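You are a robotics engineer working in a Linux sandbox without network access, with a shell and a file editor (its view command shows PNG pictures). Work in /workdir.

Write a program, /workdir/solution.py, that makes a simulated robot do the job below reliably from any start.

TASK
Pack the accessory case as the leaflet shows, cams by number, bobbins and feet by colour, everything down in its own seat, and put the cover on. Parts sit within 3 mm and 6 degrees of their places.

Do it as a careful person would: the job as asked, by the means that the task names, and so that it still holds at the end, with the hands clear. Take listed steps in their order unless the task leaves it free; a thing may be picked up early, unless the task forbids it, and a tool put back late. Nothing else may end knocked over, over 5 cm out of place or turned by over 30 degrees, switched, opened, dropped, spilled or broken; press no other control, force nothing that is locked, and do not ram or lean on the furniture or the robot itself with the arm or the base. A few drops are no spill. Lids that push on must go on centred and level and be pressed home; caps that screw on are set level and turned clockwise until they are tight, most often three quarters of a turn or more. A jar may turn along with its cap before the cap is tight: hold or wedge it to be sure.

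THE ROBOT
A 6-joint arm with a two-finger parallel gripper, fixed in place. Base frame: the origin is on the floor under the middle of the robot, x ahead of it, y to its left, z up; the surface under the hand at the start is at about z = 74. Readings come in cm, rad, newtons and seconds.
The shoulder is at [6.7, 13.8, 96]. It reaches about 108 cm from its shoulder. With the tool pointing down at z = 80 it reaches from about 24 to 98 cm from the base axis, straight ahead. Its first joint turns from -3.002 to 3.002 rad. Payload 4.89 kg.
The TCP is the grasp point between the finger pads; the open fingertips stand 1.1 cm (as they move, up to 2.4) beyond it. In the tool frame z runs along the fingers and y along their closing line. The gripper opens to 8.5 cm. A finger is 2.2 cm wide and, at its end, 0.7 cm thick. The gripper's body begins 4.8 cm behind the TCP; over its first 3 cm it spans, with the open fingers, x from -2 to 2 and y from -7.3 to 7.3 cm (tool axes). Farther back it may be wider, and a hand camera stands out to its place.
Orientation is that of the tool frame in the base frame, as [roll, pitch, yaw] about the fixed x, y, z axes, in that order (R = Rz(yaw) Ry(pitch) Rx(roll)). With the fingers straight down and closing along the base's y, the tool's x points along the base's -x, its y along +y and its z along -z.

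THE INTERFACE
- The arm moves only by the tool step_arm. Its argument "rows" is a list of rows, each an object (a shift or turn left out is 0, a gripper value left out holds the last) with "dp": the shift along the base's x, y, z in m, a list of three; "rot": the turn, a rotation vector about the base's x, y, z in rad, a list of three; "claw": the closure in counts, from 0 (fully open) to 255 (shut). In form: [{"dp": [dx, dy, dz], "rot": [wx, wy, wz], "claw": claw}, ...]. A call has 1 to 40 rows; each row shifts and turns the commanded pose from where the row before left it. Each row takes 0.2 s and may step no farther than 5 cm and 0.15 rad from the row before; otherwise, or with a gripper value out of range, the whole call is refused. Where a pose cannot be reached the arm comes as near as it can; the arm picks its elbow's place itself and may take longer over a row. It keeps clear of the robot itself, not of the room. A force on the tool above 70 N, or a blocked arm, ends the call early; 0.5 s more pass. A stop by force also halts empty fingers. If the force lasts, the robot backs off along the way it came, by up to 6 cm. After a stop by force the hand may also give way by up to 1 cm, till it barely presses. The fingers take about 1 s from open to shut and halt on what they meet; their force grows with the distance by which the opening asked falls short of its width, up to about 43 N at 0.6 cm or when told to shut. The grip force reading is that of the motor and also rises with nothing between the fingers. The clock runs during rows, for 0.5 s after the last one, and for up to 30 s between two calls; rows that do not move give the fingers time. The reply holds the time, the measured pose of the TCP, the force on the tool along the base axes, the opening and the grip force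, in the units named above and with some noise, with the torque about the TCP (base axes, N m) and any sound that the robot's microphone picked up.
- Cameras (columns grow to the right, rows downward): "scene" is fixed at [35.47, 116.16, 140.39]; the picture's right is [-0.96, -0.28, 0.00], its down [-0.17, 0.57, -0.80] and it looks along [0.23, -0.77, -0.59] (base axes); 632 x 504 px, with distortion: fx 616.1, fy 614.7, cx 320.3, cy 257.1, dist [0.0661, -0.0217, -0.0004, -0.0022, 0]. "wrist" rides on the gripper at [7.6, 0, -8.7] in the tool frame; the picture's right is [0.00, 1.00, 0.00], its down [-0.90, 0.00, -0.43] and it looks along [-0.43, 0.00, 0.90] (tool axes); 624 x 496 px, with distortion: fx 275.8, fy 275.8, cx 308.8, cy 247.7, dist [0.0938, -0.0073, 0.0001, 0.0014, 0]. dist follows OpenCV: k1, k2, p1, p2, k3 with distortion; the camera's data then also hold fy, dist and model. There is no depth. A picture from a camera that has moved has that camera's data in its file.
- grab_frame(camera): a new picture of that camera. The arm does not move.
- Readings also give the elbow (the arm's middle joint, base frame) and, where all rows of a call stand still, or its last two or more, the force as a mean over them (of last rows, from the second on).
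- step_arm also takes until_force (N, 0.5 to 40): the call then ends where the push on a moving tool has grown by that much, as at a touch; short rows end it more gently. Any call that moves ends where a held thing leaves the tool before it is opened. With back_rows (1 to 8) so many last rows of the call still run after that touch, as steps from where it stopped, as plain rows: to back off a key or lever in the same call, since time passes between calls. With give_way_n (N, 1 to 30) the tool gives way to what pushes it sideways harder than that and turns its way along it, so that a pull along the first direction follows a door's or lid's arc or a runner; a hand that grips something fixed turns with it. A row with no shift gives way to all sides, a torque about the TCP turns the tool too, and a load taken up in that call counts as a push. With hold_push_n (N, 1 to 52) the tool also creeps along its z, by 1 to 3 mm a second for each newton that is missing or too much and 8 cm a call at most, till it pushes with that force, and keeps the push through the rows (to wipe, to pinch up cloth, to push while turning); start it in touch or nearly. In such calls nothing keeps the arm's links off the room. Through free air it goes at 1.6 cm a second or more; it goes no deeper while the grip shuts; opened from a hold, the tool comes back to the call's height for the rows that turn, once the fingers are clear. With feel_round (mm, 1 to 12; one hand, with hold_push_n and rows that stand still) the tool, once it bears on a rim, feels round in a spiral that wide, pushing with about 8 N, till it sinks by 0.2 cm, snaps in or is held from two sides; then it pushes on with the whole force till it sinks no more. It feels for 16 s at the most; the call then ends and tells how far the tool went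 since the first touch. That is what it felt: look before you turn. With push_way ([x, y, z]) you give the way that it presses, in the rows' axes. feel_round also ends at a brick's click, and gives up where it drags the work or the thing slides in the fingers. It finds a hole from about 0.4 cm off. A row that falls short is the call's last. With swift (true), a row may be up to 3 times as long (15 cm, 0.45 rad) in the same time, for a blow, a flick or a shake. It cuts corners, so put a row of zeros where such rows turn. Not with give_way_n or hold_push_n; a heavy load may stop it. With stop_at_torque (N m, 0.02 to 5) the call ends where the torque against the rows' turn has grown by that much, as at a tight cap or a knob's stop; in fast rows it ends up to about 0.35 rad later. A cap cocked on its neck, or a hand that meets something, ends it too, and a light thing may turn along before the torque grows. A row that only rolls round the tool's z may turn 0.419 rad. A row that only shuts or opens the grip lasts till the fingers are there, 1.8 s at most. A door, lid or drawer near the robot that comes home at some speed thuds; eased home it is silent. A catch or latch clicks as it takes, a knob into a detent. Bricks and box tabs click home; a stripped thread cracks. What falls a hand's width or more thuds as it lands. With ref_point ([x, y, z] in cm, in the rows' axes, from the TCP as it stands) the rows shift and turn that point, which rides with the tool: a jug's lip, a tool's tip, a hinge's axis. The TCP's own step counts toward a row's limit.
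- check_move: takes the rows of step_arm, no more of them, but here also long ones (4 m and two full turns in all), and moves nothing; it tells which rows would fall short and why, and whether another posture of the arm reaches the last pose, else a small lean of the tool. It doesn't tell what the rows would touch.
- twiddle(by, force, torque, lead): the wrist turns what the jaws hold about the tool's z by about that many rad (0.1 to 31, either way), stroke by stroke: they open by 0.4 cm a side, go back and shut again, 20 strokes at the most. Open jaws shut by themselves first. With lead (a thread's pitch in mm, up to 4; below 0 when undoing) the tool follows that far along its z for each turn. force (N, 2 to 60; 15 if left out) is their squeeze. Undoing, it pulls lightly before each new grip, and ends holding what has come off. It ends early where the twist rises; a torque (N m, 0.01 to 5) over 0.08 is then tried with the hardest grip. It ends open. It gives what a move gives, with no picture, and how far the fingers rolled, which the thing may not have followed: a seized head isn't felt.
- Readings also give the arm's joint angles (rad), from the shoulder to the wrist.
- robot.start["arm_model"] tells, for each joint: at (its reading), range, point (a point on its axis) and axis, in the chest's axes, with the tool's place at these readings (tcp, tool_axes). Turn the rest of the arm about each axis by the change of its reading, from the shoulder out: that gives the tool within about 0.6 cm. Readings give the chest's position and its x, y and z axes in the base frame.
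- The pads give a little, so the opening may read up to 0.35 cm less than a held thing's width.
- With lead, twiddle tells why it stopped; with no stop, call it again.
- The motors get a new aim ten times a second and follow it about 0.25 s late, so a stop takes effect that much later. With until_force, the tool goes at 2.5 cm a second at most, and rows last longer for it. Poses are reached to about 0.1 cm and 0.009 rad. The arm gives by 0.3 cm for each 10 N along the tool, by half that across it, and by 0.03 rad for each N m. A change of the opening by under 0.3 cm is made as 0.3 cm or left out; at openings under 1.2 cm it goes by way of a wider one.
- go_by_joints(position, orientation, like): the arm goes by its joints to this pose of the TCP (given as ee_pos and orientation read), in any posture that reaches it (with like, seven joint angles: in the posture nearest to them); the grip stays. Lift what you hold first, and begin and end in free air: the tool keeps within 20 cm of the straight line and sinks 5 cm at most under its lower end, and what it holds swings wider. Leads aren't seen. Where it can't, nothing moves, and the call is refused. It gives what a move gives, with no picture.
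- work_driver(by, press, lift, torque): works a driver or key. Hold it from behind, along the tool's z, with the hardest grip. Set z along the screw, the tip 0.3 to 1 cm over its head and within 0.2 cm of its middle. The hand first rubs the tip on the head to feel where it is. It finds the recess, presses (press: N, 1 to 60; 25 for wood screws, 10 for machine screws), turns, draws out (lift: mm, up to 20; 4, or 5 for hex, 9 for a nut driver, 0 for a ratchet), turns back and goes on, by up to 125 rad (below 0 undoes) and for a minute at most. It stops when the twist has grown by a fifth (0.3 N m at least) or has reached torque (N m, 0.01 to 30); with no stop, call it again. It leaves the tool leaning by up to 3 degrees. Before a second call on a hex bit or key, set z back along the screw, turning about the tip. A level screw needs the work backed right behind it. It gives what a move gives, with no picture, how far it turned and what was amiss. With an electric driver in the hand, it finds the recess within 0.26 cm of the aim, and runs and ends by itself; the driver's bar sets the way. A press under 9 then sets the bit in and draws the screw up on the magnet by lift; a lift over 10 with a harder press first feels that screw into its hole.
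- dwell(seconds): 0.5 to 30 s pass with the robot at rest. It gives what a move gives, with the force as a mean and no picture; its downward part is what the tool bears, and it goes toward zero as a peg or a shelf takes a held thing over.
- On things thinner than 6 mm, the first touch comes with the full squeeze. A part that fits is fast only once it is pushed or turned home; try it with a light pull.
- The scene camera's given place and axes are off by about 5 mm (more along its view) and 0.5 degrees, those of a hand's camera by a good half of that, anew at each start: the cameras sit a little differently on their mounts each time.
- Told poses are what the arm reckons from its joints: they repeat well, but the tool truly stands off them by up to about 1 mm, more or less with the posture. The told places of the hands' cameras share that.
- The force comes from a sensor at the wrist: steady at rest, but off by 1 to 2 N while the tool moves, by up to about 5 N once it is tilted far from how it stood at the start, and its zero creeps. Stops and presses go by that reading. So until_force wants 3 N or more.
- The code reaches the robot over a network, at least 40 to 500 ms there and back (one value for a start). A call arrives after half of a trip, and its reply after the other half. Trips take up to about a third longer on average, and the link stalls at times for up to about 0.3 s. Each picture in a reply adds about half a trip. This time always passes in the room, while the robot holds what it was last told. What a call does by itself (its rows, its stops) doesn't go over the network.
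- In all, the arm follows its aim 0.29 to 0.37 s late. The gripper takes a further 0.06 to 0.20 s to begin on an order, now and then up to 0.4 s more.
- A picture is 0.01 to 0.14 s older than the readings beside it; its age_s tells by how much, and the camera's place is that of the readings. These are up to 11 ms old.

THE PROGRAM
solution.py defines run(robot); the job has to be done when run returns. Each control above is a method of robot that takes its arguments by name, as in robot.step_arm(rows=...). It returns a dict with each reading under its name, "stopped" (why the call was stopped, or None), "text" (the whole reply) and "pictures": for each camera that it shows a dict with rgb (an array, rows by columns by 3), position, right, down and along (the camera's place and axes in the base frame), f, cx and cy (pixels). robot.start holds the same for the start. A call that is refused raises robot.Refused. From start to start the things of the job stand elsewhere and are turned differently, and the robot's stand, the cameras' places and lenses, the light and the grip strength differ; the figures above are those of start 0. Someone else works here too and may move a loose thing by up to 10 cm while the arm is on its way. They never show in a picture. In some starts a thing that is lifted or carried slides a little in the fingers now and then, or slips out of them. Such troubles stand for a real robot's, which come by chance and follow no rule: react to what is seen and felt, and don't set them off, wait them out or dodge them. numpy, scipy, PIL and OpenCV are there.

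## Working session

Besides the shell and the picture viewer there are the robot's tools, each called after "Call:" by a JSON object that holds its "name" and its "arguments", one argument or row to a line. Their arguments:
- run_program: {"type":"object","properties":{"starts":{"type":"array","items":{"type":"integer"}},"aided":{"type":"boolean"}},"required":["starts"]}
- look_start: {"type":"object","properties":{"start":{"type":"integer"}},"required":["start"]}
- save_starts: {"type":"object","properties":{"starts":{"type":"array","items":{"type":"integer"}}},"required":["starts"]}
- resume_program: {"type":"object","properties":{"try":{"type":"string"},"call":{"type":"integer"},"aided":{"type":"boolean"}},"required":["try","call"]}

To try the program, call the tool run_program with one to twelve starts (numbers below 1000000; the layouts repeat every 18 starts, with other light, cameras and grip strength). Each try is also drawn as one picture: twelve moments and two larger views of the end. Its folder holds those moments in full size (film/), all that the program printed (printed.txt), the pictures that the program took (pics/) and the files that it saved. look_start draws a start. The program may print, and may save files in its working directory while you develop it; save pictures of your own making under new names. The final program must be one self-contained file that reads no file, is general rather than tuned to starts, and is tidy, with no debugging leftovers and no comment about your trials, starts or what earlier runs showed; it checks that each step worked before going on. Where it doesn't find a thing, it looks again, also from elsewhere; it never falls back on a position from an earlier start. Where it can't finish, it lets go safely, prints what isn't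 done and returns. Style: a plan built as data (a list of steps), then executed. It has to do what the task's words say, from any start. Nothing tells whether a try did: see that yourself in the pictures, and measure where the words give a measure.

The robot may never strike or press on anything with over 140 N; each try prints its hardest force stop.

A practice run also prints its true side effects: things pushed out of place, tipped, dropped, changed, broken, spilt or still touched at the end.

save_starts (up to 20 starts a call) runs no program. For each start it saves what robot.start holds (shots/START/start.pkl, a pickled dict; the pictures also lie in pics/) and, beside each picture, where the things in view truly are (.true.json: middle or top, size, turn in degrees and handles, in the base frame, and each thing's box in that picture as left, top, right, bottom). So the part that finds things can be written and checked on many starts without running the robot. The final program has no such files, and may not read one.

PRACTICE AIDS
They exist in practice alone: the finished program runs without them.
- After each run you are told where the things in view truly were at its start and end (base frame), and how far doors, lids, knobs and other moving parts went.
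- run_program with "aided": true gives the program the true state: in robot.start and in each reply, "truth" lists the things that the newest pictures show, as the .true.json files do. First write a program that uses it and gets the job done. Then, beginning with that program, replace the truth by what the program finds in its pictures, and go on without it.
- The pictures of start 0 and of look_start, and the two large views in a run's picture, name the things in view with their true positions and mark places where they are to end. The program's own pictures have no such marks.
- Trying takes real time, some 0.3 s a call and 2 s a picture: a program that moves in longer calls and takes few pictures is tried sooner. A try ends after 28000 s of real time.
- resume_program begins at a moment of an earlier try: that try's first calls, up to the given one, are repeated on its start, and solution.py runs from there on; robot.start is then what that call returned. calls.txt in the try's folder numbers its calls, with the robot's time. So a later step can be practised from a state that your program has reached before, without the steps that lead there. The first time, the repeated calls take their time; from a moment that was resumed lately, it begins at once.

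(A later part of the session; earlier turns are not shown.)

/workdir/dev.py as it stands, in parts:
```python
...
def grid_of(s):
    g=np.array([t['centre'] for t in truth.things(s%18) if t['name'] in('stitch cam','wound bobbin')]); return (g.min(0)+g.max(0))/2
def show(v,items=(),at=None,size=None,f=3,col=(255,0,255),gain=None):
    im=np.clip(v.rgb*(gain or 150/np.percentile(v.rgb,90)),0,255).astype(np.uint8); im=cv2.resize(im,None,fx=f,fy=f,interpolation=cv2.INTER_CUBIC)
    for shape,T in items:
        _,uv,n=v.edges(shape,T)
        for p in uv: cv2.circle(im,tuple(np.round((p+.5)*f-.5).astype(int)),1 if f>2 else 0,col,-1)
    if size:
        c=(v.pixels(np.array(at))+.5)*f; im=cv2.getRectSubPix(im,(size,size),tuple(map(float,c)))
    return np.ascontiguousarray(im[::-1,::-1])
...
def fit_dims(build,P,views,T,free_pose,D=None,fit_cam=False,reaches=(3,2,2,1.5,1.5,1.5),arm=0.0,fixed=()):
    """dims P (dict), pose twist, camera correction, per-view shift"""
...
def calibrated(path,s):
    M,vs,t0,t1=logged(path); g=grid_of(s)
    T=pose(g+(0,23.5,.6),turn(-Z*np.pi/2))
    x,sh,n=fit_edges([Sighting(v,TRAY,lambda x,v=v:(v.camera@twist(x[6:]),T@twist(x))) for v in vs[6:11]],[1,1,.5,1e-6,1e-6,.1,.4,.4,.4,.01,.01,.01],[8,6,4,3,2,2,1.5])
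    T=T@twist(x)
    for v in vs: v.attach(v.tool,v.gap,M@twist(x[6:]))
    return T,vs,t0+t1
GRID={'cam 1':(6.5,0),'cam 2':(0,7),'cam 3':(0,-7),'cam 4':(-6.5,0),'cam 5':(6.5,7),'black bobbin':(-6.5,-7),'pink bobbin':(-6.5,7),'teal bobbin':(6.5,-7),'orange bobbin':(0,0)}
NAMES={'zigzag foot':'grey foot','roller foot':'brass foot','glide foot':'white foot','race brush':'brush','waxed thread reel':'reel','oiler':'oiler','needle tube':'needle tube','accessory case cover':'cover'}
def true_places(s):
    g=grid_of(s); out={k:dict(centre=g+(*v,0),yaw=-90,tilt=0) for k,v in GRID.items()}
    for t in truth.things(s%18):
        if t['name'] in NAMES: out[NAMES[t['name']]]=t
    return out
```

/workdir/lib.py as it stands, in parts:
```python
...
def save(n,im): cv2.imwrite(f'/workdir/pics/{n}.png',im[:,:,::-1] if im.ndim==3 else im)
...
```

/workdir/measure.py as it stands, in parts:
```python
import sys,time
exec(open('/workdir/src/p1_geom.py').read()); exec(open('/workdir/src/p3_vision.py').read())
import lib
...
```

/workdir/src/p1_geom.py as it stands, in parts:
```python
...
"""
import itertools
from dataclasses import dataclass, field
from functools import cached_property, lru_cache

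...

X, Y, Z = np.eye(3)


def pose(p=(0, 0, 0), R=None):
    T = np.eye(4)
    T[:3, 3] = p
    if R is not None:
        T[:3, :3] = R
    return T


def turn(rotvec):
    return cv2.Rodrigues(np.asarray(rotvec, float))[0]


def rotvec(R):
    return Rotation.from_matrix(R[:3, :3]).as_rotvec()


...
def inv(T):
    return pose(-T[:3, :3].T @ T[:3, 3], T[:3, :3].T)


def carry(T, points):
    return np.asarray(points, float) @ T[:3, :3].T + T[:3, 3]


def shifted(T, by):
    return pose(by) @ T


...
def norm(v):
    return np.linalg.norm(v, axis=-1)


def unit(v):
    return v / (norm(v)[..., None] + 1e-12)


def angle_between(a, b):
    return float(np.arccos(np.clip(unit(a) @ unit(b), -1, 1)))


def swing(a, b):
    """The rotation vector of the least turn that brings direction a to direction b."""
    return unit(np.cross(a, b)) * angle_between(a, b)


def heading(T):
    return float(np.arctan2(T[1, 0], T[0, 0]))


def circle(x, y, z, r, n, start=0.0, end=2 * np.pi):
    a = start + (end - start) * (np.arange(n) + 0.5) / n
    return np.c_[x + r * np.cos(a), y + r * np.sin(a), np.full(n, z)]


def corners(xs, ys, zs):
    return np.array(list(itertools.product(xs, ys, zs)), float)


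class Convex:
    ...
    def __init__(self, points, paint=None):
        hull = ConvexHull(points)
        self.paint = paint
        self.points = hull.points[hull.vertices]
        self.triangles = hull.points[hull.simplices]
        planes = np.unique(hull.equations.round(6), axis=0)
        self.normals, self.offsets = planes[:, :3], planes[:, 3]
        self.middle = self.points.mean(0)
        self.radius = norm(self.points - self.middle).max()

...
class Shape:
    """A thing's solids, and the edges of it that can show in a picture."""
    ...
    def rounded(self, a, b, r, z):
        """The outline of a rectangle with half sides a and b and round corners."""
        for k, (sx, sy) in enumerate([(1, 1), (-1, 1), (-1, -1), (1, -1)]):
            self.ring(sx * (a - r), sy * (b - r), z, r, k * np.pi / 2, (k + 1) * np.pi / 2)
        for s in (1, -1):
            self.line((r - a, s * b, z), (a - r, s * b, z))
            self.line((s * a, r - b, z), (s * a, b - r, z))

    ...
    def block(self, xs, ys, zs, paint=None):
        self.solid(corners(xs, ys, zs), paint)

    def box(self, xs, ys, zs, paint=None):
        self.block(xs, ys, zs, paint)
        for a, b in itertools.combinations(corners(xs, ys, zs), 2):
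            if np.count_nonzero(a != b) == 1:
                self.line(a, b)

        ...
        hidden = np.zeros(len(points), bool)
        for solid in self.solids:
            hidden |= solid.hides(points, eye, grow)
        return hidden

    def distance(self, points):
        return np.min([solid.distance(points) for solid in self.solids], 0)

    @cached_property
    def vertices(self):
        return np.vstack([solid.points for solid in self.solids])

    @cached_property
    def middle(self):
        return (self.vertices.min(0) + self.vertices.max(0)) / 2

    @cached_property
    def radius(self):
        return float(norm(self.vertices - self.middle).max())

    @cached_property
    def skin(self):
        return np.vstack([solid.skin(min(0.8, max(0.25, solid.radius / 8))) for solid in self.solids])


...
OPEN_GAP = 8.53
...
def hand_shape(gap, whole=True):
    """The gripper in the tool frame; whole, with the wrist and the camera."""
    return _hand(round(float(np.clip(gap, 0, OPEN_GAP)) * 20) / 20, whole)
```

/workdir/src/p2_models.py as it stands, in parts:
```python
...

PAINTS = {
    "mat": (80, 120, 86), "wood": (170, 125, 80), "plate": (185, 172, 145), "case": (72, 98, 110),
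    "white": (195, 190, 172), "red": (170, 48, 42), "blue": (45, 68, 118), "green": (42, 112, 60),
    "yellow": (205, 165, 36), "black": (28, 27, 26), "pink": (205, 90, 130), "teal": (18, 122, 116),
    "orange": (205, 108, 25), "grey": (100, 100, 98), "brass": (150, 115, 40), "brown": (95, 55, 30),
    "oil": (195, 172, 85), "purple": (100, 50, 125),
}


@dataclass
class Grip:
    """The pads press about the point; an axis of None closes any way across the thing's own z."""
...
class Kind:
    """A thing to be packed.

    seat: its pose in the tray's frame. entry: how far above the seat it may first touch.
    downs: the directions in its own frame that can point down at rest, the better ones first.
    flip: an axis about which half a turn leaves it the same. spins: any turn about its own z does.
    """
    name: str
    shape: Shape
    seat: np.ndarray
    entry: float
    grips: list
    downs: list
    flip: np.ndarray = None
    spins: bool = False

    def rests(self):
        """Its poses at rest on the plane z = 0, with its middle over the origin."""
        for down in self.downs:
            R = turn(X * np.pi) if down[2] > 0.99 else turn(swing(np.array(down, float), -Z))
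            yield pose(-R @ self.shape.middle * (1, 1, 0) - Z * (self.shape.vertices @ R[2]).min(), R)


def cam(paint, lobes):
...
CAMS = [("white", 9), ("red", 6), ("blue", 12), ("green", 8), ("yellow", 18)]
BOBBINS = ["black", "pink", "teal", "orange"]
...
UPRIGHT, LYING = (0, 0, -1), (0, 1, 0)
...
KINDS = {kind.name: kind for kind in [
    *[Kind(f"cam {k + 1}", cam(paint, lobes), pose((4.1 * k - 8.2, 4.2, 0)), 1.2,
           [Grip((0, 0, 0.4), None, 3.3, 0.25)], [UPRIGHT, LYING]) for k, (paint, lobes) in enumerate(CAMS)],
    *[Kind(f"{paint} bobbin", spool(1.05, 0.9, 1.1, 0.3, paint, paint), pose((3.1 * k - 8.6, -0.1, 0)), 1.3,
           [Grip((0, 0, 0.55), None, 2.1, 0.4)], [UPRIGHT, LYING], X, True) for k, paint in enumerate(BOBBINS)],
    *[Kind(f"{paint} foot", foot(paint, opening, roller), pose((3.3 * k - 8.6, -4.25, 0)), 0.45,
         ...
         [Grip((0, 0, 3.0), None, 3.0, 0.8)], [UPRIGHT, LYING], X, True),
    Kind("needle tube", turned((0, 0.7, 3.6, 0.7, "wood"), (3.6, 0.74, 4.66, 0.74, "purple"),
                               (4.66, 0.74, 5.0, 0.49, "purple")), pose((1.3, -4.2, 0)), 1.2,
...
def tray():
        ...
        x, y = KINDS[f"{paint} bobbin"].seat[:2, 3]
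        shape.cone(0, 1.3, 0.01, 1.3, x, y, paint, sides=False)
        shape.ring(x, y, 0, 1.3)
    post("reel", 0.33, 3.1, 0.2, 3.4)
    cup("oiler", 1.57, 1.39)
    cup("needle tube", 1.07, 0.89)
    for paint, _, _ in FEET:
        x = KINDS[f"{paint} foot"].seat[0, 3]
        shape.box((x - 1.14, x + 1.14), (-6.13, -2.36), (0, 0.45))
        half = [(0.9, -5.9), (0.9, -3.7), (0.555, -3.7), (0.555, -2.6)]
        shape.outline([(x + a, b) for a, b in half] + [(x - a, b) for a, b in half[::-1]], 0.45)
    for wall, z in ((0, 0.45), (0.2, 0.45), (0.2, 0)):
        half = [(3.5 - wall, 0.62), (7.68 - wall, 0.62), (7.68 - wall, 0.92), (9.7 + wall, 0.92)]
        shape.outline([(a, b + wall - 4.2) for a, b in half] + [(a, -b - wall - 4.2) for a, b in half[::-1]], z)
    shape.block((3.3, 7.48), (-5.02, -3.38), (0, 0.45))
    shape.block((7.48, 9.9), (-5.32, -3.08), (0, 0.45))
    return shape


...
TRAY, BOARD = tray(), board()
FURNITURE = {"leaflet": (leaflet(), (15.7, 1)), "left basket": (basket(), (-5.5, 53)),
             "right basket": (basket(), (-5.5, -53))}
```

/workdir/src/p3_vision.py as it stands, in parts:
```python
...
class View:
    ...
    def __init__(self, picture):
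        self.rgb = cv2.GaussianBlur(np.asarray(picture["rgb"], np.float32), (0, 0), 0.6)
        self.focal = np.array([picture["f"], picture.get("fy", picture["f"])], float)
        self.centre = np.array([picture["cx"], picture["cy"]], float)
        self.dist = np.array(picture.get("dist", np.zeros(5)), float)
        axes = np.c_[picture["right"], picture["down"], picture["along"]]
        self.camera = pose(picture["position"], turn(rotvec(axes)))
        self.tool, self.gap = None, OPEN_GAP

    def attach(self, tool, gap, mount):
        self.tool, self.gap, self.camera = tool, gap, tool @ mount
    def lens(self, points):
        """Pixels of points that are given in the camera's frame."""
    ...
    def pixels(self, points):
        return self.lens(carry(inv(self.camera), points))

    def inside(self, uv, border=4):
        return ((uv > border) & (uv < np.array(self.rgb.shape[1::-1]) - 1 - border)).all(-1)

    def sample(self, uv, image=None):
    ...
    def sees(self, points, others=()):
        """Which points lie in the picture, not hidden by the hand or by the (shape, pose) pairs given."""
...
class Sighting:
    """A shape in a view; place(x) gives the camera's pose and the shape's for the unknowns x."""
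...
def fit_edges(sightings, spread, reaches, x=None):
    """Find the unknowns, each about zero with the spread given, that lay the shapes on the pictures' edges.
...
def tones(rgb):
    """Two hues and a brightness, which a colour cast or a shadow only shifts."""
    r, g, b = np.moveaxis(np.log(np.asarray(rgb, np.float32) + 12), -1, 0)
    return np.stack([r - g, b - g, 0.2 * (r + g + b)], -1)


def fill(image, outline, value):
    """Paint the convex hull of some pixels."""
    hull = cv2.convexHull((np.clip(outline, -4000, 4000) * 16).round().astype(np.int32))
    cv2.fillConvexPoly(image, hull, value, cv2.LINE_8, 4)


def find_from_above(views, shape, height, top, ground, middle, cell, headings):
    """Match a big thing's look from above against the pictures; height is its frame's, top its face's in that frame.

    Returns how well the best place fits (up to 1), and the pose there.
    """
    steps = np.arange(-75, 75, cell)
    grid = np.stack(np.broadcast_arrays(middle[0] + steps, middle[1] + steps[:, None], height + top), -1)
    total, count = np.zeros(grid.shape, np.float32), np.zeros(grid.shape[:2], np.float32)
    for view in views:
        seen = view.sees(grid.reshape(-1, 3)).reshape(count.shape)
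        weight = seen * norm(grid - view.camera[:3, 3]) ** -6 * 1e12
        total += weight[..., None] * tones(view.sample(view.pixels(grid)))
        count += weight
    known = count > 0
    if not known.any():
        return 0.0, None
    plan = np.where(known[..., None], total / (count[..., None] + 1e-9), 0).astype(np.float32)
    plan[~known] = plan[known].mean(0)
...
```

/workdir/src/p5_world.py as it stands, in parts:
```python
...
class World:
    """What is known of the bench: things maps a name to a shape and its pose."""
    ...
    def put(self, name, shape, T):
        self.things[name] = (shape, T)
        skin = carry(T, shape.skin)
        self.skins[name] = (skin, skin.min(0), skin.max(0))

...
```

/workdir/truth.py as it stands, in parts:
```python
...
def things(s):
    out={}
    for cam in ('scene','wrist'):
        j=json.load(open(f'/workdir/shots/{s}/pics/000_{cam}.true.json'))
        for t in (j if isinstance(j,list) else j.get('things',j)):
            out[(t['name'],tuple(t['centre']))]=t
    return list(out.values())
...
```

View /workdir/pics/t.png

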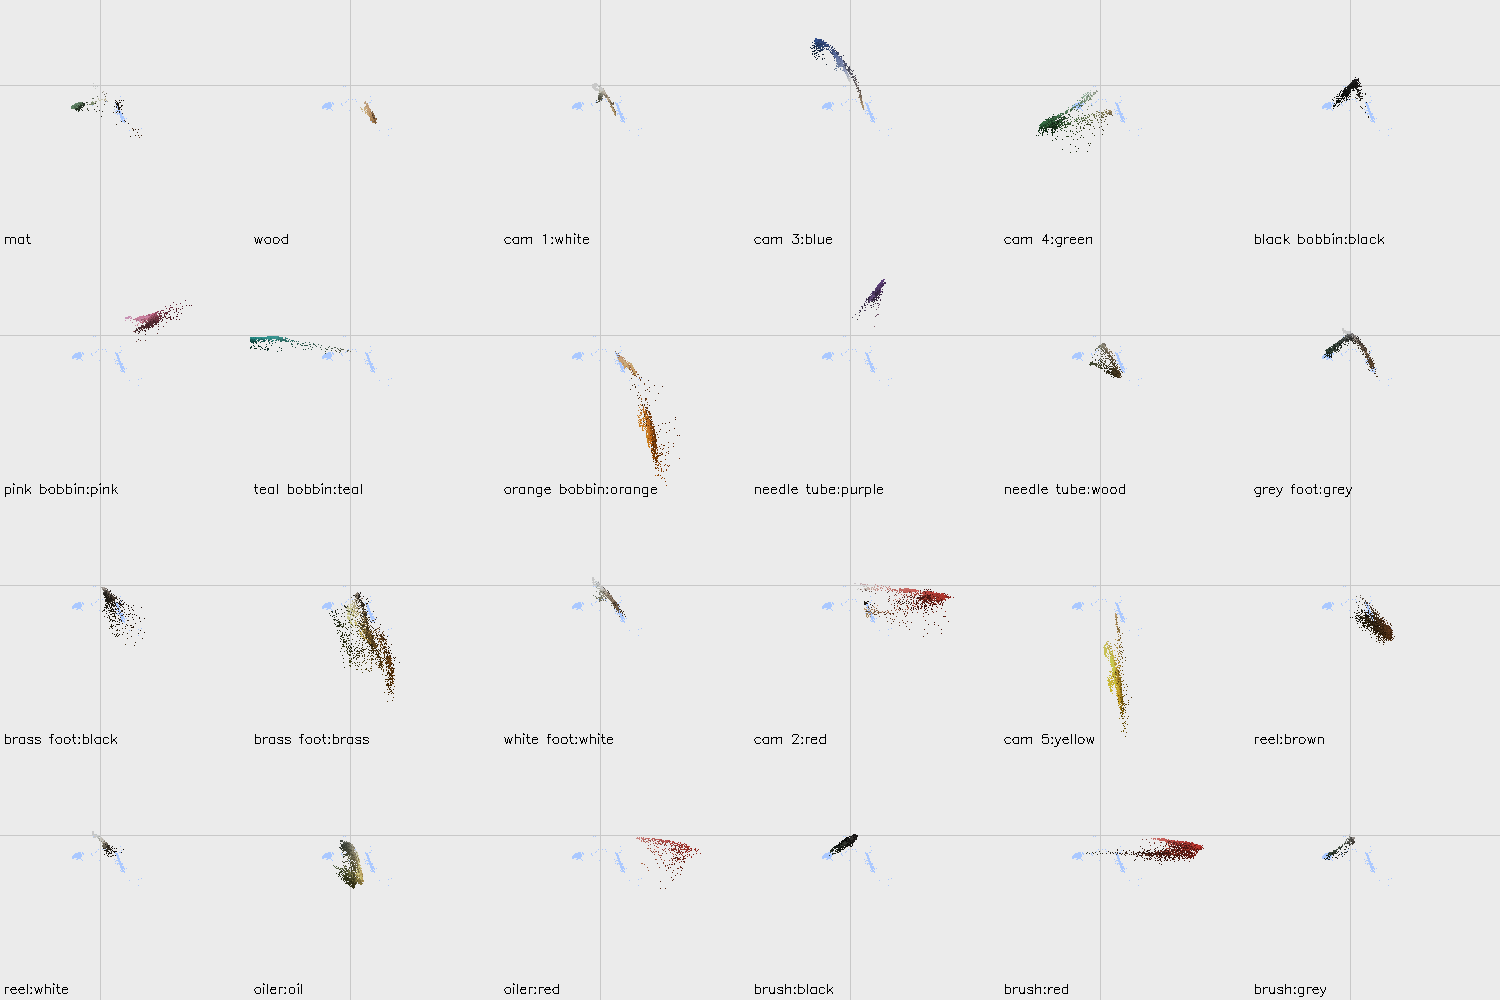

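```bash
cd /workdir && python3 - <<'E'
s=open('src/p2_models.py').read()
a=s.index('PAINTS = {'); b=s.index('@dataclass\nclass Grip')
s=s[:a]+'''PAINTS = {
    "mat": (84, 115, 88), "wood": (180, 141, 98), "plate": (185, 172, 145), "case": (70, 96, 110),
    "white": (212, 210, 198), "red": (172, 48, 42), "blue": (50, 76, 130), "green": (42, 108, 58),
    "yellow": (205, 165, 38), "black": (30, 29, 28), "pink": (205, 100, 135), "teal": (25, 132, 126),
    "orange": (208, 112, 28), "grey": (100, 100, 98), "brass": (130, 100, 36), "brown": (85, 52, 26),
    "oil": (190, 172, 98), "purple": (88, 52, 118), "tan": (130, 108, 72),
}


'''+s[b:]
s=s.replace('0.7, "wood")','0.7, "tan")')
s=s.replace('''    flip: an axis about which half a turn leaves it the same. spins: any turn about its own z does.
''','''    flip: an axis about which half a turn leaves it the same. spins: any turn about its own z does.
    stand: the height of the stand on which it may wait. numeral: where its number is printed.
''').replace('''    spins: bool = False

''','''    spins: bool = False
    stand: float = 0.0
    numeral: tuple = None

    @property
    def round(self):
        return self.grips[0].axis is None

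''')
s=s.replace('''0.25)], [UPRIGHT, LYING]) for k, (paint, lobes) in enumerate(CAMS)],''','''0.25)], [UPRIGHT, LYING], stand=0.6, numeral=(0, -0.95, 0.8))
      for k, (paint, lobes) in enumerate(CAMS)],''').replace("X, True) for k, paint in enumerate(BOBBINS)]","X, True, 0.5) for k, paint in enumerate(BOBBINS)]")
s=s.replace('''        shape.box((x - 1.14, x + 1.14), (-6.13, -2.36), (0, 0.45))
''','''        shape.box((x - 1.14, x + 1.14), (-6.13, -2.36), (0, 0.45))
        shape.block((x - 0.85, x + 0.85), (-5.85, -2.65), (0, 0.451), paint)
''')
open('src/p2_models.py','w').write(s)
s=open('src/p3_vision.py').read()
s=s.replace("middle, cell, headings):","middle, cell, headings, others=()):").replace("view.sees(grid.reshape(-1, 3))","view.sees(grid.reshape(-1, 3), others)")
s=s.replace('''    def inside(self''','''    def ray(self, uv):
        matrix = np.array([[self.focal[0], 0, self.centre[0]], [0, self.focal[1], self.centre[1]], [0, 0, 1]])
        x, y = cv2.undistortPoints(np.array([[uv]], float), matrix, self.dist)[0, 0]
        return unit(self.camera[:3, :3] @ (x, y, 1))

    def shade(self, image, points, value):
        """Paint what the convex hull of some points covers in the picture."""
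        points = carry(inv(self.camera), points)
        points = points[points[:, 2] > 1]
        if len(points) > 2:
            fill(image, self.lens(points), value)

    def inside(self''')
s=s.replace('''        self.tool, self.gap = None, OPEN_GAP
''','''        self.tool, self.gap = None, OPEN_GAP
        self.tones = self.unusual = None
''')
open('src/p3_vision.py','w').write(s)
E
cat > src/p55_finder.py <<'E'


# --------------------------------------------------------------------------------- finding things

def likeness(seen, paint, hue=0.17, light=0.4):
    """How well tones suit a paint that may lie in shade or be paled by glare (0 to 1)."""
    own = tones(PAINTS[paint])
    share = np.clip(seen[..., :2] @ own[:2] / (own[:2] @ own[:2] + 1e-3), 0.65, 1.1)
    brighter = (seen[..., 2] - own[2]) / 0.6
    return np.exp(-0.5 * (norm(seen[..., :2] - share[..., None] * own[:2]) / hue) ** 2
                  - 0.5 * ((brighter - np.clip(brighter, -light, light / 2)) / 0.3) ** 2)


def about_middle(kind, T, x):
    """The pose T, shifted by x[:3] and turned by x[3:6] about the thing's middle."""
    middle = carry(T, kind.shape.middle)
    return pose(middle + x[:3], turn(x[3:6])) @ shifted(T, -middle)


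class Finder:
    """Finds the things in pictures of the hand camera."""

    SURE, LIKELY = 0.5, 0.33

    def __init__(self, world):
        self.world = world
        self.balance = np.ones(3)

    def set_balance(self, views):
        """Take the colour cast from the tray's plate."""
        bare = carry(self.world.pose("tray"), corners(np.arange(-10, 10, 0.5), (-2.0, 1.7, 5.8), (0,)))
        seen = np.vstack([view.sample(view.pixels(bare[view.sees(bare)])) for view in views])
        self.balance = np.array(PAINTS["plate"]) / np.median(seen, 0)

    def study(self, view):
        """Note the picture's tones under even light, and how unlike the floor around it each pixel is."""
        if view.tones is not None:
            return
        seen = tones(view.rgb * self.balance)
        size = seen.shape[1::-1]
        small = cv2.resize(seen, None, fx=0.25, fy=0.25, interpolation=cv2.INTER_AREA)
        masks = []
        for name, (a, b) in (("board", (15, 40)), ("board", (14.4, 39.4)), ("tray", (10.7, 6.7))):
            mask = np.zeros(seen.shape[:2], np.uint8)
            for x, y, _ in corners(np.linspace(-a, a, 5)[:-1], np.linspace(-b, b, 9)[:-1], (0,)):
                view.shade(mask, carry(self.world.pose(name), corners((x, x + a / 2), (y, y + b / 4), (0,))), 1)
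            masks.append(mask > 0)
        floors = (("wood", ~masks[1]), ("mat", masks[0]), ("plate", masks[2]))
        distance, light = np.full(seen.shape[:2], 9, np.float32), np.zeros(seen.shape[:2], np.float32)
        for paint, mask in floors:
            own = tones(PAINTS[paint])
            floor, scale = np.zeros_like(small) + own, np.array([0.1, 0.1, 0.5])
            inside = cv2.resize(mask.astype(np.float32), small.shape[1::-1], interpolation=cv2.INTER_AREA)
            for _ in range(3):
                weight = (inside * np.exp(-0.5 * norm((small - floor) / scale) ** 2))[..., None].astype(np.float32)
                floor = ((cv2.GaussianBlur(weight * small, (0, 0), 4) + 1e-3 * own)
                         / (cv2.GaussianBlur(weight, (0, 0), 4)[..., None] + 1e-3))
                scale = np.array([0.06, 0.06, 0.2])
            floor = cv2.resize(floor, size)
            off = seen - floor
            here = np.hypot(norm(off[..., :2]) / 0.11, off[..., 2] / np.where(off[..., 2] < 0, 0.42, 0.25))
            distance[mask] = np.minimum(distance, here)[mask]
            light[mask] = np.clip(floor[..., 2] - own[2], -0.45, 0.2)[mask]
        view.tones = seen - light[..., None] * Z.astype(np.float32)
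        view.unusual = distance ** 4 / (distance ** 4 + 1)

    def open_pixels(self, view, name):
        """1 where the picture shows neither the hand nor a known thing."""
        mask = np.ones(view.rgb.shape[:2], np.uint8)
        for solid in hand_shape(view.gap, False).solids:
            view.shade(mask, carry(view.tool, solid.points), 0)
        for other, (shape, T) in self.world.things.items():
            if other == "tray":
                patches = [solid for solid in shape.solids[1:] if solid.paint != "plate"]
                rim = np.zeros_like(mask)
                for solid, value in zip(shape.solids, (1, 0)):
                    view.shade(rim, carry(T, solid.points), value)
                mask[rim > 0] = 0
                for solid in patches:
                    view.shade(mask, carry(T, solid.points), 0)
            elif other not in (name, "board"):
                for points in ([shape.skin] if shape.radius > 5 else [solid.points for solid in shape.solids]):
                    view.shade(mask, carry(T, points), 0)
        return cv2.erode(mask, np.ones((7, 7))).astype(np.float32)

    def evidence(self, kind, view):
        """For each of the kind's paints: up to 1 where a pixel shows it, down to -1 where it shows the floor."""
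        self.study(view)
        free = self.open_pixels(view, kind.name)
        return np.stack([free * (view.unusual * (0.8 + 1.2 * likeness(view.tones, paint, 0.22, 0.8)) - 1)
                         for paint in kind.shape.paints], -1).astype(np.float32)

    def spots(self, kind, evidence):
        """Places where the kind's colours show, the strongest first."""
        found, board = [], self.world.pose("board")
        for view, maps in evidence.items():
            scale = view.focal[0] / (view.camera[2, 3] - board[2, 3])
            strength = np.mean([cv2.GaussianBlur(np.maximum(maps[..., k], 0), (0, 0), 0.45 * kind.shape.radius * scale)
                                * share for k, share in enumerate(kind.shape.paints.values())], 0) * maps.shape[2]
            peaks = (strength == ndimage.maximum_filter(strength, 15)) & (strength > 0.04)
            for v, u in np.argwhere(peaks):
                ray = view.ray((u, v))
                reach = (board[2, 3] + 0.7 * kind.shape.middle[2] - view.camera[2, 3]) / min(ray[2], -0.01)
                spot = view.camera[:3, 3] + reach * ray
                x, y, _ = carry(inv(board), spot)
                if reach < 55 and -50 < x < 32 and abs(y) < 60:
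                    found.append((strength[v, u], spot))
        return [spot for _, spot in sorted(found, key=lambda item: -item[0])]

    def witnesses(self, kind, views, point):
        """The pictures that show a place best."""
        around = point + 0.6 * kind.shape.radius * np.array([X, -X, Y, -Y, 0 * Z, 0.5 * Z])
        others = self.world.others(kind.name, "board", "tray")
        worth = [view.sees(around, others).mean() ** 3 * 30 / norm(point - view.camera[:3, 3]) for view in views]
        return [views[k] for k in np.argsort(worth)[::-1][:3] if worth[k] > 0.3 * max(worth) > 0.02]

    def attitudes(self, kind, anyhow):
        """Poses with the middle over the origin: at rest on the floor or, with anyhow, turned every way."""
        if anyhow:
            k = np.arange(60)
            height = 1 - (k + 0.5) / 30
            downs = np.c_[np.sqrt(1 - height ** 2) * np.array([np.cos(2.4 * k), np.sin(2.4 * k)]).T.T, height] \
                if False else np.c_[np.sqrt(1 - height ** 2) * np.cos(2.4 * k), np.sqrt(1 - height ** 2) * np.sin(2.4 * k), height]
            if kind.round:
                downs = [(0, np.sin(a), -np.cos(a)) for a in np.arange(0, 3.0 if kind.flip is None else 1.6, 0.26)]
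        for rest in kind.rests(downs if anyhow else kind.downs):
            count = 1 if kind.round and abs(rest[2, 2]) > 0.99 else 16 if anyhow else 24
            for yaw in np.arange(count) * 2 * np.pi / count:
                yield pose(R=turn(Z * yaw)) @ rest

    def guesses(self, kind, evidence, views, spot, anyhow):
        """The poses near a spot whose outlines cover the kind's colours best."""
        shape, half = kind.shape, 22
        cell = shape.radius / (half - 2)
        steps = np.arange(-14, 15) * 1.5 * cell
        places = corners(spot[0] + steps, spot[1] + steps, (0,))
        places[:, 2] = self.world.floor(places)
        lifts = np.arange(0, 3.1, 0.3) if anyhow else np.unique([0, kind.stand])
        places = (places + lifts[:, None, None] * Z).reshape(-1, 3)
        frames = []
        for view in views:
            along = unit(spot - view.camera[:3, 3])
            right = unit(np.cross(view.camera[:3, 1], along))
            back = inv(pose(view.camera[:3, 3], np.c_[right, np.cross(along, right), along]))
            depth = norm(spot - view.camera[:3, 3])
            across = np.arange(-3 * half, 3 * half + 1) * cell
            uv = view.pixels(carry(inv(back), np.stack(np.broadcast_arrays(across, across[:, None], depth), -1)))
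            patch = view.sample(uv, evidence[view]) * view.inside(uv)[..., None]
            frames.append((patch.astype(np.float32), back, depth / cell))

        def flat(points, back, focal):
            points = carry(back, points)
            return points[:, :2] / points[:, 2:] * focal

        found, lookups, colours = [], {}, list(shape.paints)
        for attitude in self.attitudes(kind, anyhow):
            height = round(carry(attitude, shape.middle)[2], 1)
            T, total = shifted(attitude, spot - Z * height), 0
            for k, (patch, back, focal) in enumerate(frames):
                look = np.zeros((2 * half + 1, 2 * half + 1, len(colours)), np.float32)
                for solid in sorted(shape.solids, key=lambda solid: -carry(back @ T, solid.middle)[2]):
                    fill(look, flat(solid.points, back @ T, focal) + half,
                         [float(paint == solid.paint) for paint in colours])
                if (k, height) not in lookups:
                    at = np.clip(flat(places + Z * height, back, focal).round() + 2 * half, 0, 4 * half).astype(int)
                    lookups[k, height] = at[:, 1] * (4 * half + 1) + at[:, 0]
                total = total + cv2.matchTemplate(patch, look, cv2.TM_CCORR).ravel()[lookups[k, height]]
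            found.append((total.max(), shifted(attitude, places[total.argmax()])))
        best = []
        for worth, T in sorted(found, key=lambda item: -item[0]):
            if worth <= 0 or len(best) == (8 if anyhow else 5):
                break
            if all(kind.difference(T, other)[1] > 0.45 for other in best):
                best.append(T)
        return best

    def fit(self, kind, views, T, spread, reaches):
        others = self.world.others(kind.name, "board", "tray")
        x, share, count = fit_edges([Sighting(view, kind.shape, lambda x, view=view: (view.camera, about_middle(kind, T, x)), others)
                                     for view in views], spread, reaches)
        return about_middle(kind, T, x), share * min(1, count / (25 * len(views)))

    def colour(self, kind, views, T):
        """How well the colours inside the thing's outline suit its paints (0 to 1)."""
        marks = []
        for view in views:
            self.study(view)
            label = np.zeros(view.rgb.shape[:2], np.uint8)
            for solid in sorted(kind.shape.solids, key=lambda solid: -norm(carry(T, solid.middle) - view.camera[:3, 3])):
                view.shade(label, carry(T, solid.points), list(kind.shape.paints).index(solid.paint) + 1)
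            for solid in hand_shape(view.gap, False).solids:
                view.shade(label, carry(view.tool, solid.points), 0)
            mark = count = 0
            for k, paint in enumerate(kind.shape.paints):
                seen = view.tones[cv2.erode((label == k + 1).astype(np.uint8), np.ones((3, 3))) > 0]
                if len(seen) > 8:
                    lit = seen[np.argsort(seen[:, 2])[len(seen) * 4 // 10:len(seen) * 9 // 10]].mean(0)
                    mark, count = mark + len(seen) ** 0.5 * likeness(lit, paint), count + len(seen) ** 0.5
            if count:
                marks.append(mark / count)
        return (max(marks) + np.mean(marks)) / 2 if marks else 0.0

    def read_numeral(self, kind, views, T):
        """The pose turned about its own z so that the number is where the pictures show it."""
        x, y, z = kind.numeral
        rings = np.array([carry(T, circle(0, 0, z, np.hypot(x, y) + dr, 72)) for dr in (-0.2, -0.1, 0, 0.1, 0.2)])
        ink = np.zeros(72)
        for view in views:
            seen = view.sees(rings.reshape(-1, 3)).reshape(5, 72)
            if seen.any():
                light = np.log(view.sample(view.pixels(rings))[..., 1] + 12)
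                ink += (seen * np.clip(abs(light - np.median(light[seen])) - 0.1, 0, 0.5)).sum(0)
        peak = ndimage.gaussian_filter1d(ink, 3, mode="wrap").argmax()
        return T @ pose(R=turn(Z * ((peak + 0.5) * np.pi / 36 - np.arctan2(y, x))))

    def refine(self, kind, views, T, anyhow=False):
        """Fit a rough pose to the pictures. Returns it, and how well it agrees with them (0 to 1)."""
        tilt = 0.3 if anyhow else FIXED
        T, share = self.fit(kind, views, T, [0.5, 0.5, 0.4 if len(views) > 1 else FIXED, tilt, tilt, 0.3], (5, 4, 3, 2))
        if kind.numeral and T[2, 2] > 0.7:
            T = self.read_numeral(kind, views, T)
        gap = carry(T, kind.shape.vertices)[:, 2].min() - self.world.floor(carry(T, kind.shape.middle))
        level = min((0, kind.stand), key=lambda level: abs(gap - level))
        resting = abs(gap - level) < 0.3 and not anyhow
        T = shifted(T, Z * (level - gap) * resting)
        T, share = self.fit(kind, views, T, [0.3, 0.3, FIXED if resting else 0.2, tilt, tilt, 0.2], (3, 2, 1.5))
        return T, share * self.colour(kind, views, T) ** 0.5 * (1.0 if resting else 0.85)

    def search(self, kind, views, near=None, anyhow=False):
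        """The kind's likeliest pose in the pictures, and how well it agrees with them."""
        evidence = {view: self.evidence(kind, view) for view in views}
        spots = self.spots(kind, evidence)
        if near is not None:
            spots = [spot for spot in spots if norm((spot - near)[:2]) < 4] + [near]
        best, tried = (None, 0.0), []
        for spot in spots:
            if len(tried) == 5 or best[1] > self.SURE and len(tried) > 1:
                break
            if any(norm(spot - other) < kind.shape.radius for other in tried):
                continue
            tried.append(spot)
            witnesses = self.witnesses(kind, views, spot)
            for T in self.guesses(kind, evidence, witnesses, spot, anyhow) if witnesses else ():
                best = max(best, self.refine(kind, witnesses, T, anyhow), key=lambda found: found[1])
        return best
E
python3 - <<'E'
s=open('/workdir/src/p55_finder.py').read()
a=s.index("            downs = np.c_[np.sqrt(1 - height"); b=s.index("            if kind.round:\n                downs")
s=s[:a]+"            downs = np.c_[np.sqrt(1 - height ** 2) * np.cos(2.4 * k), np.sqrt(1 - height ** 2) * np.sin(2.4 * k), height]\n"+s[b:]
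open('/workdir/src/p55_finder.py','w').write(s)
s=open('/workdir/src/p2_models.py').read()
s=s.replace('''    def rests(self):
        """Its poses at rest on the plane z = 0, with its middle over the origin."""
        for down in self.downs:
            R = turn(X * np.pi) if down[2] > 0.99 else turn(swing(np.array(down, float), -Z))
''','''    def twins(self, T):
        """The poses that cannot be told from T."""
        return [T] + ([] if self.flip is None else [T @ pose(self.shape.middle, turn(self.flip * np.pi)) @ pose(-self.shape.middle)])

    def difference(self, T, other):
        """How far apart two poses are, and by what angle; a round thing's spin does not count."""
        angle = min(angle_between(twin[:3, 2], other[:3, 2]) if self.round else norm(rotvec(inv(twin) @ other))
                    for twin in self.twins(T))
        return norm(carry(T, self.shape.middle) - carry(other, self.shape.middle)), angle

    def rests(self, downs):
        """Its poses on the plane z = 0 with these directions down and its middle over the origin."""
        for down in downs:
            R = turn(swing(np.array(down, float), -Z))
''')
open('/workdir/src/p2_models.py','w').write(s)
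s=open('/workdir/src/p1_geom.py').read()
s=s.replace('''    @cached_property
    def skin(self):''','''    @cached_property
    def paints(self):
        """Each paint's rough share of the surface."""
        areas = Counter()
        for solid in self.solids:
            areas[solid.paint] += solid.area
        return {paint: area / sum(areas.values()) for paint, area in areas.items()}

    @cached_property
    def skin(self):''').replace("        self.paint = paint\n        self.points = hull","        self.paint, self.area = paint, hull.area\n        self.points = hull").replace("import itertools\n","import itertools\nfrom collections import Counter\n").replace("X, Y, Z = np.eye(3)\n","X, Y, Z = np.eye(3)\nFIXED = 1e-6\n")
open('/workdir/src/p1_geom.py','w').write(s)
E
mv src/p55_finder.py src/p6_finder.py; mv src/p6_packer.py src/p8_packer.py
cat > /tmp/m.py <<'E'
exec(open('/workdir/dev.py').read())
ims=[]
for s in (8,13,1):
    T,vs,tr=calibrated(f'runs/009_start{s}/log.pkl',s); g=grid_of(s); off=T[:3,3]-g-(0,23.5,.6)
    w=World(None); w.put('tray',TRAY,T); B=T@pose((0,5.5,-1.6),turn(Z*np.pi/2)); w.put('board',BOARD,B)
    for name,(shape,at) in FURNITURE.items(): w.put(name,shape,B@pose((*at,-1.2)))
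    w.put('cover',KINDS['cover'].shape,T@pose((-26.5,7,-1.6)))
    f=Finder(w); f.set_balance(vs[6:11]); t=time.time()
    for v in vs[:11]: f.study(v)
    print(s,'study',round(time.time()-t,1)); tp=true_places(s)
    for n in ['reel','oiler','needle tube','brush']+list(GRID)+['brass foot','white foot','grey foot']:
        t=time.time(); k=KINDS[n]; P,sc=f.search(k,vs[:11])
        if P is None: print(n,'none'); continue
        print('  %-14s %.2f'%(n,sc),carry(P,k.shape.middle)-off-tp[n]['centre'],'yaw %.0f/%.0f tilt %.0f/%.0f'%(np.degrees(heading(P)),tp[n]['yaw'],np.degrees(np.arccos(P[2,2])),tp[n]['tilt']),'%.1fs'%(time.time()-t))
        if sc>f.LIKELY: w.put(n,k.shape,P)
    ims+=[np.repeat((vs[k].unusual*(.5+.5*f.open_pixels(vs[k],''))*255).astype(np.uint8)[::-1,::-1,None],3,2) for k in (1,5)]
lib.save('t',np.vstack([np.hstack(ims[i:i+2]) for i in (0,2)]))
E
python3 /tmp/m.py
```

```text
8 study 0.7
  reel           0.83 [ 0. -0. -0.] yaw -0/41 tilt 0/0 1.0s
  oiler          0.51 [ 0.01 -0.04 -0.  ] yaw 0/157 tilt 0/0 1.0s
  needle tube    0.66 [-0.02 -0.03 -0.  ] yaw 0/-95 tilt 0/0 1.2s
  brush          0.57 [-0.01 -0.07  0.01] yaw 74/74 tilt 90/90 1.9s
  cam 1          0.78 [-0.03 -0.01 -0.  ] yaw -90/-90 tilt 0/0 0.8s
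  cam 2          0.72 [-0.04  0.   -0.  ] yaw -89/-90 tilt 0/0 0.6s
  cam 3          0.58 [ 0.   -0.02 -0.  ] yaw -90/-90 tilt 0/0 0.6s
  cam 4          0.70 [-0.03 -0.05 -0.  ] yaw -89/-90 tilt 0/0 0.6s
  cam 5          0.73 [-0.03 -0.01 -0.  ] yaw -90/-90 tilt 0/0 0.6s
  black bobbin   0.73 [-0.   -0.07  0.05] yaw 0/-90 tilt 0/0 0.6s
  pink bobbin    0.86 [-0.03 -0.02  0.05] yaw -0/-90 tilt 0/0 0.6s
  teal bobbin    0.65 [-0.   -0.02  0.05] yaw 0/-90 tilt 0/0 0.6s
  orange bobbin  0.75 [-0.   -0.03  0.05] yaw -0/-90 tilt 0/0 1.0s
  brass foot     0.31 [-0.01 -0.05 -0.  ] yaw 1/1 tilt 0/0 4.4s
  white foot     0.76 [-0.01  0.03 -0.  ] yaw -179/-177 tilt 0/0 1.2s
  grey foot      0.65 [-0.    0.05 -0.  ] yaw -173/-174 tilt 0/0 0.9s
13 study 0.7
  reel           0.74 [-0.03  0.07  0.  ] yaw 0/-54 tilt 0/0 0.9s
  oiler          0.64 [0.07 0.02 0.  ] yaw 0/-178 tilt 0/0 1.0s
  needle tube    0.59 [0.02 0.06 0.  ] yaw 0/-90 tilt 0/0 0.8s
  brush          0.49 [-0.11  0.03  0.  ] yaw 13/13 tilt 0/0 3.8s
  cam 1          0.62 [ 0.01 -0.01  0.  ] yaw -89/-90 tilt 0/0 0.6s
  cam 2          0.57 [0.05 0.02 0.  ] yaw -89/-90 tilt 0/0 0.6s
  cam 3          0.67 [-0.03 -0.02  0.  ] yaw -89/-90 tilt 0/0 0.6s
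  cam 4          0.61 [0.05 0.01 0.  ] yaw -90/-90 tilt 0/0 0.6s
  cam 5          0.61 [0.   0.03 0.  ] yaw -90/-90 tilt 0/0 0.6s
  black bobbin   0.74 [0.03 0.05 0.05] yaw 0/-90 tilt 0/0 0.6s
  pink bobbin    0.83 [ 0.06 -0.01  0.05] yaw -0/-90 tilt 0/0 0.6s
  teal bobbin    0.75 [-0.03 -0.03  0.05] yaw 0/-90 tilt 0/0 1.0s
  orange bobbin  0.69 [-0.05 -0.02  0.05] yaw -0/-90 tilt 0/0 0.7s
  brass foot     0.57 [-0.14  0.01  0.  ] yaw -90/-90 tilt 0/0 2.7s
  white foot     0.64 [-0.02  0.07  0.  ] yaw 134/137 tilt 0/0 1.5s
  grey foot      0.55 [-0.02 -0.01  0.  ] yaw 94/94 tilt 0/0 1.0s
1 study 0.7
  reel           0.81 [-0.03 -0.02 -0.  ] yaw -0/41 tilt 0/0 0.9s
  oiler          0.72 [-0.02 -0.01 -0.  ] yaw -0/150 tilt 0/0 1.0s
  needle tube    0.22 [-6.22 -2.34 -1.77] yaw -136/-11 tilt 90/0 1.2s
  brush          0.67 [-0.02 -0.   -0.  ] yaw -93/-93 tilt 0/0 2.2s
  cam 1          0.75 [-0.01  0.03 -0.  ] yaw -90/-90 tilt 0/0 0.8s
  cam 2          0.65 [-0.    0.04 -0.  ] yaw -90/-90 tilt 0/0 0.5s
  cam 3          0.74 [-0.    0.03 -0.  ] yaw -89/-90 tilt 0/0 0.5s
  cam 4          0.66 [-0.01  0.03 -0.  ] yaw -90/-90 tilt 0/0 0.6s
  cam 5          0.71 [-0.03  0.05 -0.  ] yaw -90/-90 tilt 0/0 0.9s
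  black bobbin   0.83 [-0.01 -0.    0.05] yaw 0/-90 tilt 0/0 0.6s
  pink bobbin    0.85 [-0.03 -0.    0.05] yaw -0/-90 tilt 0/0 0.6s
  teal bobbin    0.82 [0.01 0.02 0.05] yaw 0/-90 tilt 0/0 1.0s
  orange bobbin  0.78 [0.01 0.02 0.05] yaw -0/-90 tilt 0/0 0.7s
  brass foot     0.62 [ 0.08 -0.   -0.  ] yaw 89/87 tilt 0/0 2.0s
  white foot     0.75 [-0.04 -0.02 -0.  ] yaw -48/-48 tilt 0/0 1.4s
  grey foot      0.54 [ 0.03 -0.02  0.04] yaw 122/122 tilt 99/99 0.9s
```

View /workdir/pics/t.png

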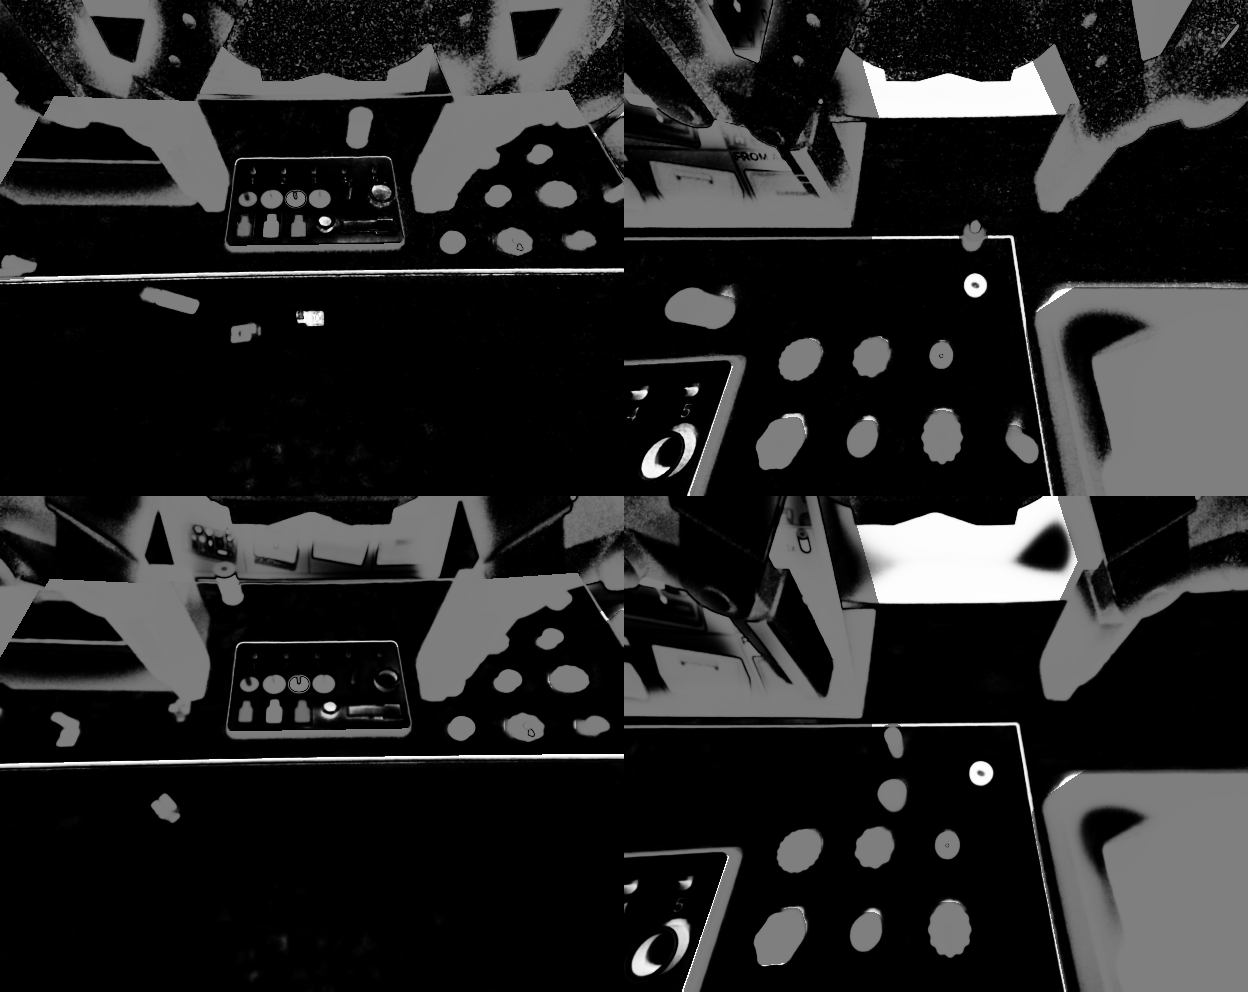

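```bash
cd /workdir && cat >> dev.py <<'E'
def staged(path,s):
    T,vs,tr=calibrated(path,s); g=grid_of(s); off=T[:3,3]-g-(0,23.5,.6)
    w=World(None); w.put('tray',TRAY,T); B=T@pose((0,5.5,-1.6),turn(Z*np.pi/2)); w.put('board',BOARD,B)
    for name,(shape,at) in FURNITURE.items(): w.put(name,shape,B@pose((*at,-1.2)))
    w.put('cover',KINDS['cover'].shape,T@pose((-26.5,7,-1.6)))
    f=Finder(w); f.set_balance(vs[6:11])
    return f,w,vs,off
E
cat > /tmp/m.py <<'E'
exec(open('/workdir/dev.py').read())
f,w,vs,off=staged('runs/009_start1/log.pkl',1); tp=true_places(1)
def bd(P):
    s=Shape(step=.8); s.box((-P['a'],P['a']),(-P['b'],P['b']),(-1.2,0)); s.rounded(P['c'],P['d'],.01,0); return s
P,K,_,_=fit_dims(bd,dict(a=15.1,b=40.1,c=14.7,d=39.7),vs,w.pose('board'),[1,1,0,0,0,1],reaches=(3,2,2,1.5)); print(P,(inv(w.pose('board'))@K)[:3,3])
k=KINDS['needle tube']; c=np.array(tp['needle tube']['centre'])+off; T=pose(c-k.shape.middle)
r1=[show(v,[(k.shape,T),(bd(P),K)],c,300,4) for v in (vs[0],vs[4],vs[5])]
r1+=[show(v,[],carry(K,(-15,0,0)),300,4) for v in (vs[7],vs[9])]
f,w,vs,off=staged('runs/009_start8/log.pkl',8); k=KINDS['brass foot']; T,sc=f.search(k,vs[:11]); c=carry(T,k.shape.middle)
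W=f.witnesses(k,vs[:11],c); print(f.fit(k,W,T,[.1,.1,FIXED,FIXED,FIXED,.1],(1.5,))[1],f.colour(k,W,T))
r2=[show(v,[(k.shape,T)],c,300,6) for v in W]; r2+=[show(v,[(k.shape,T)],c,300,6) for v in vs if v.tag=='roller foot']
k=KINDS['brush']; T,sc=f.search(k,vs[:11]); c=carry(T,k.shape.middle)
r3=[show(v,[],c,300,3) for v in vs if v.tag=='race brush']+[show(v,[(k.shape,T)],c,300,3) for v in vs if v.tag=='race brush']; r3+=[r3[0]*0]
lib.save('t',np.vstack([np.hstack(r) for r in (r1,r2[:5]+[r2[0]*0]*(5-len(r2)),r3)]))
E
python3 /tmp/m.py
```

```text
n 4781 med 0.386 share 0.671
{'a': 15.15, 'b': 39.881, 'c': 15.165, 'd': 39.651} [-0.04  0.01 -0.  ]
0.42862915175864874 0.6958872
```

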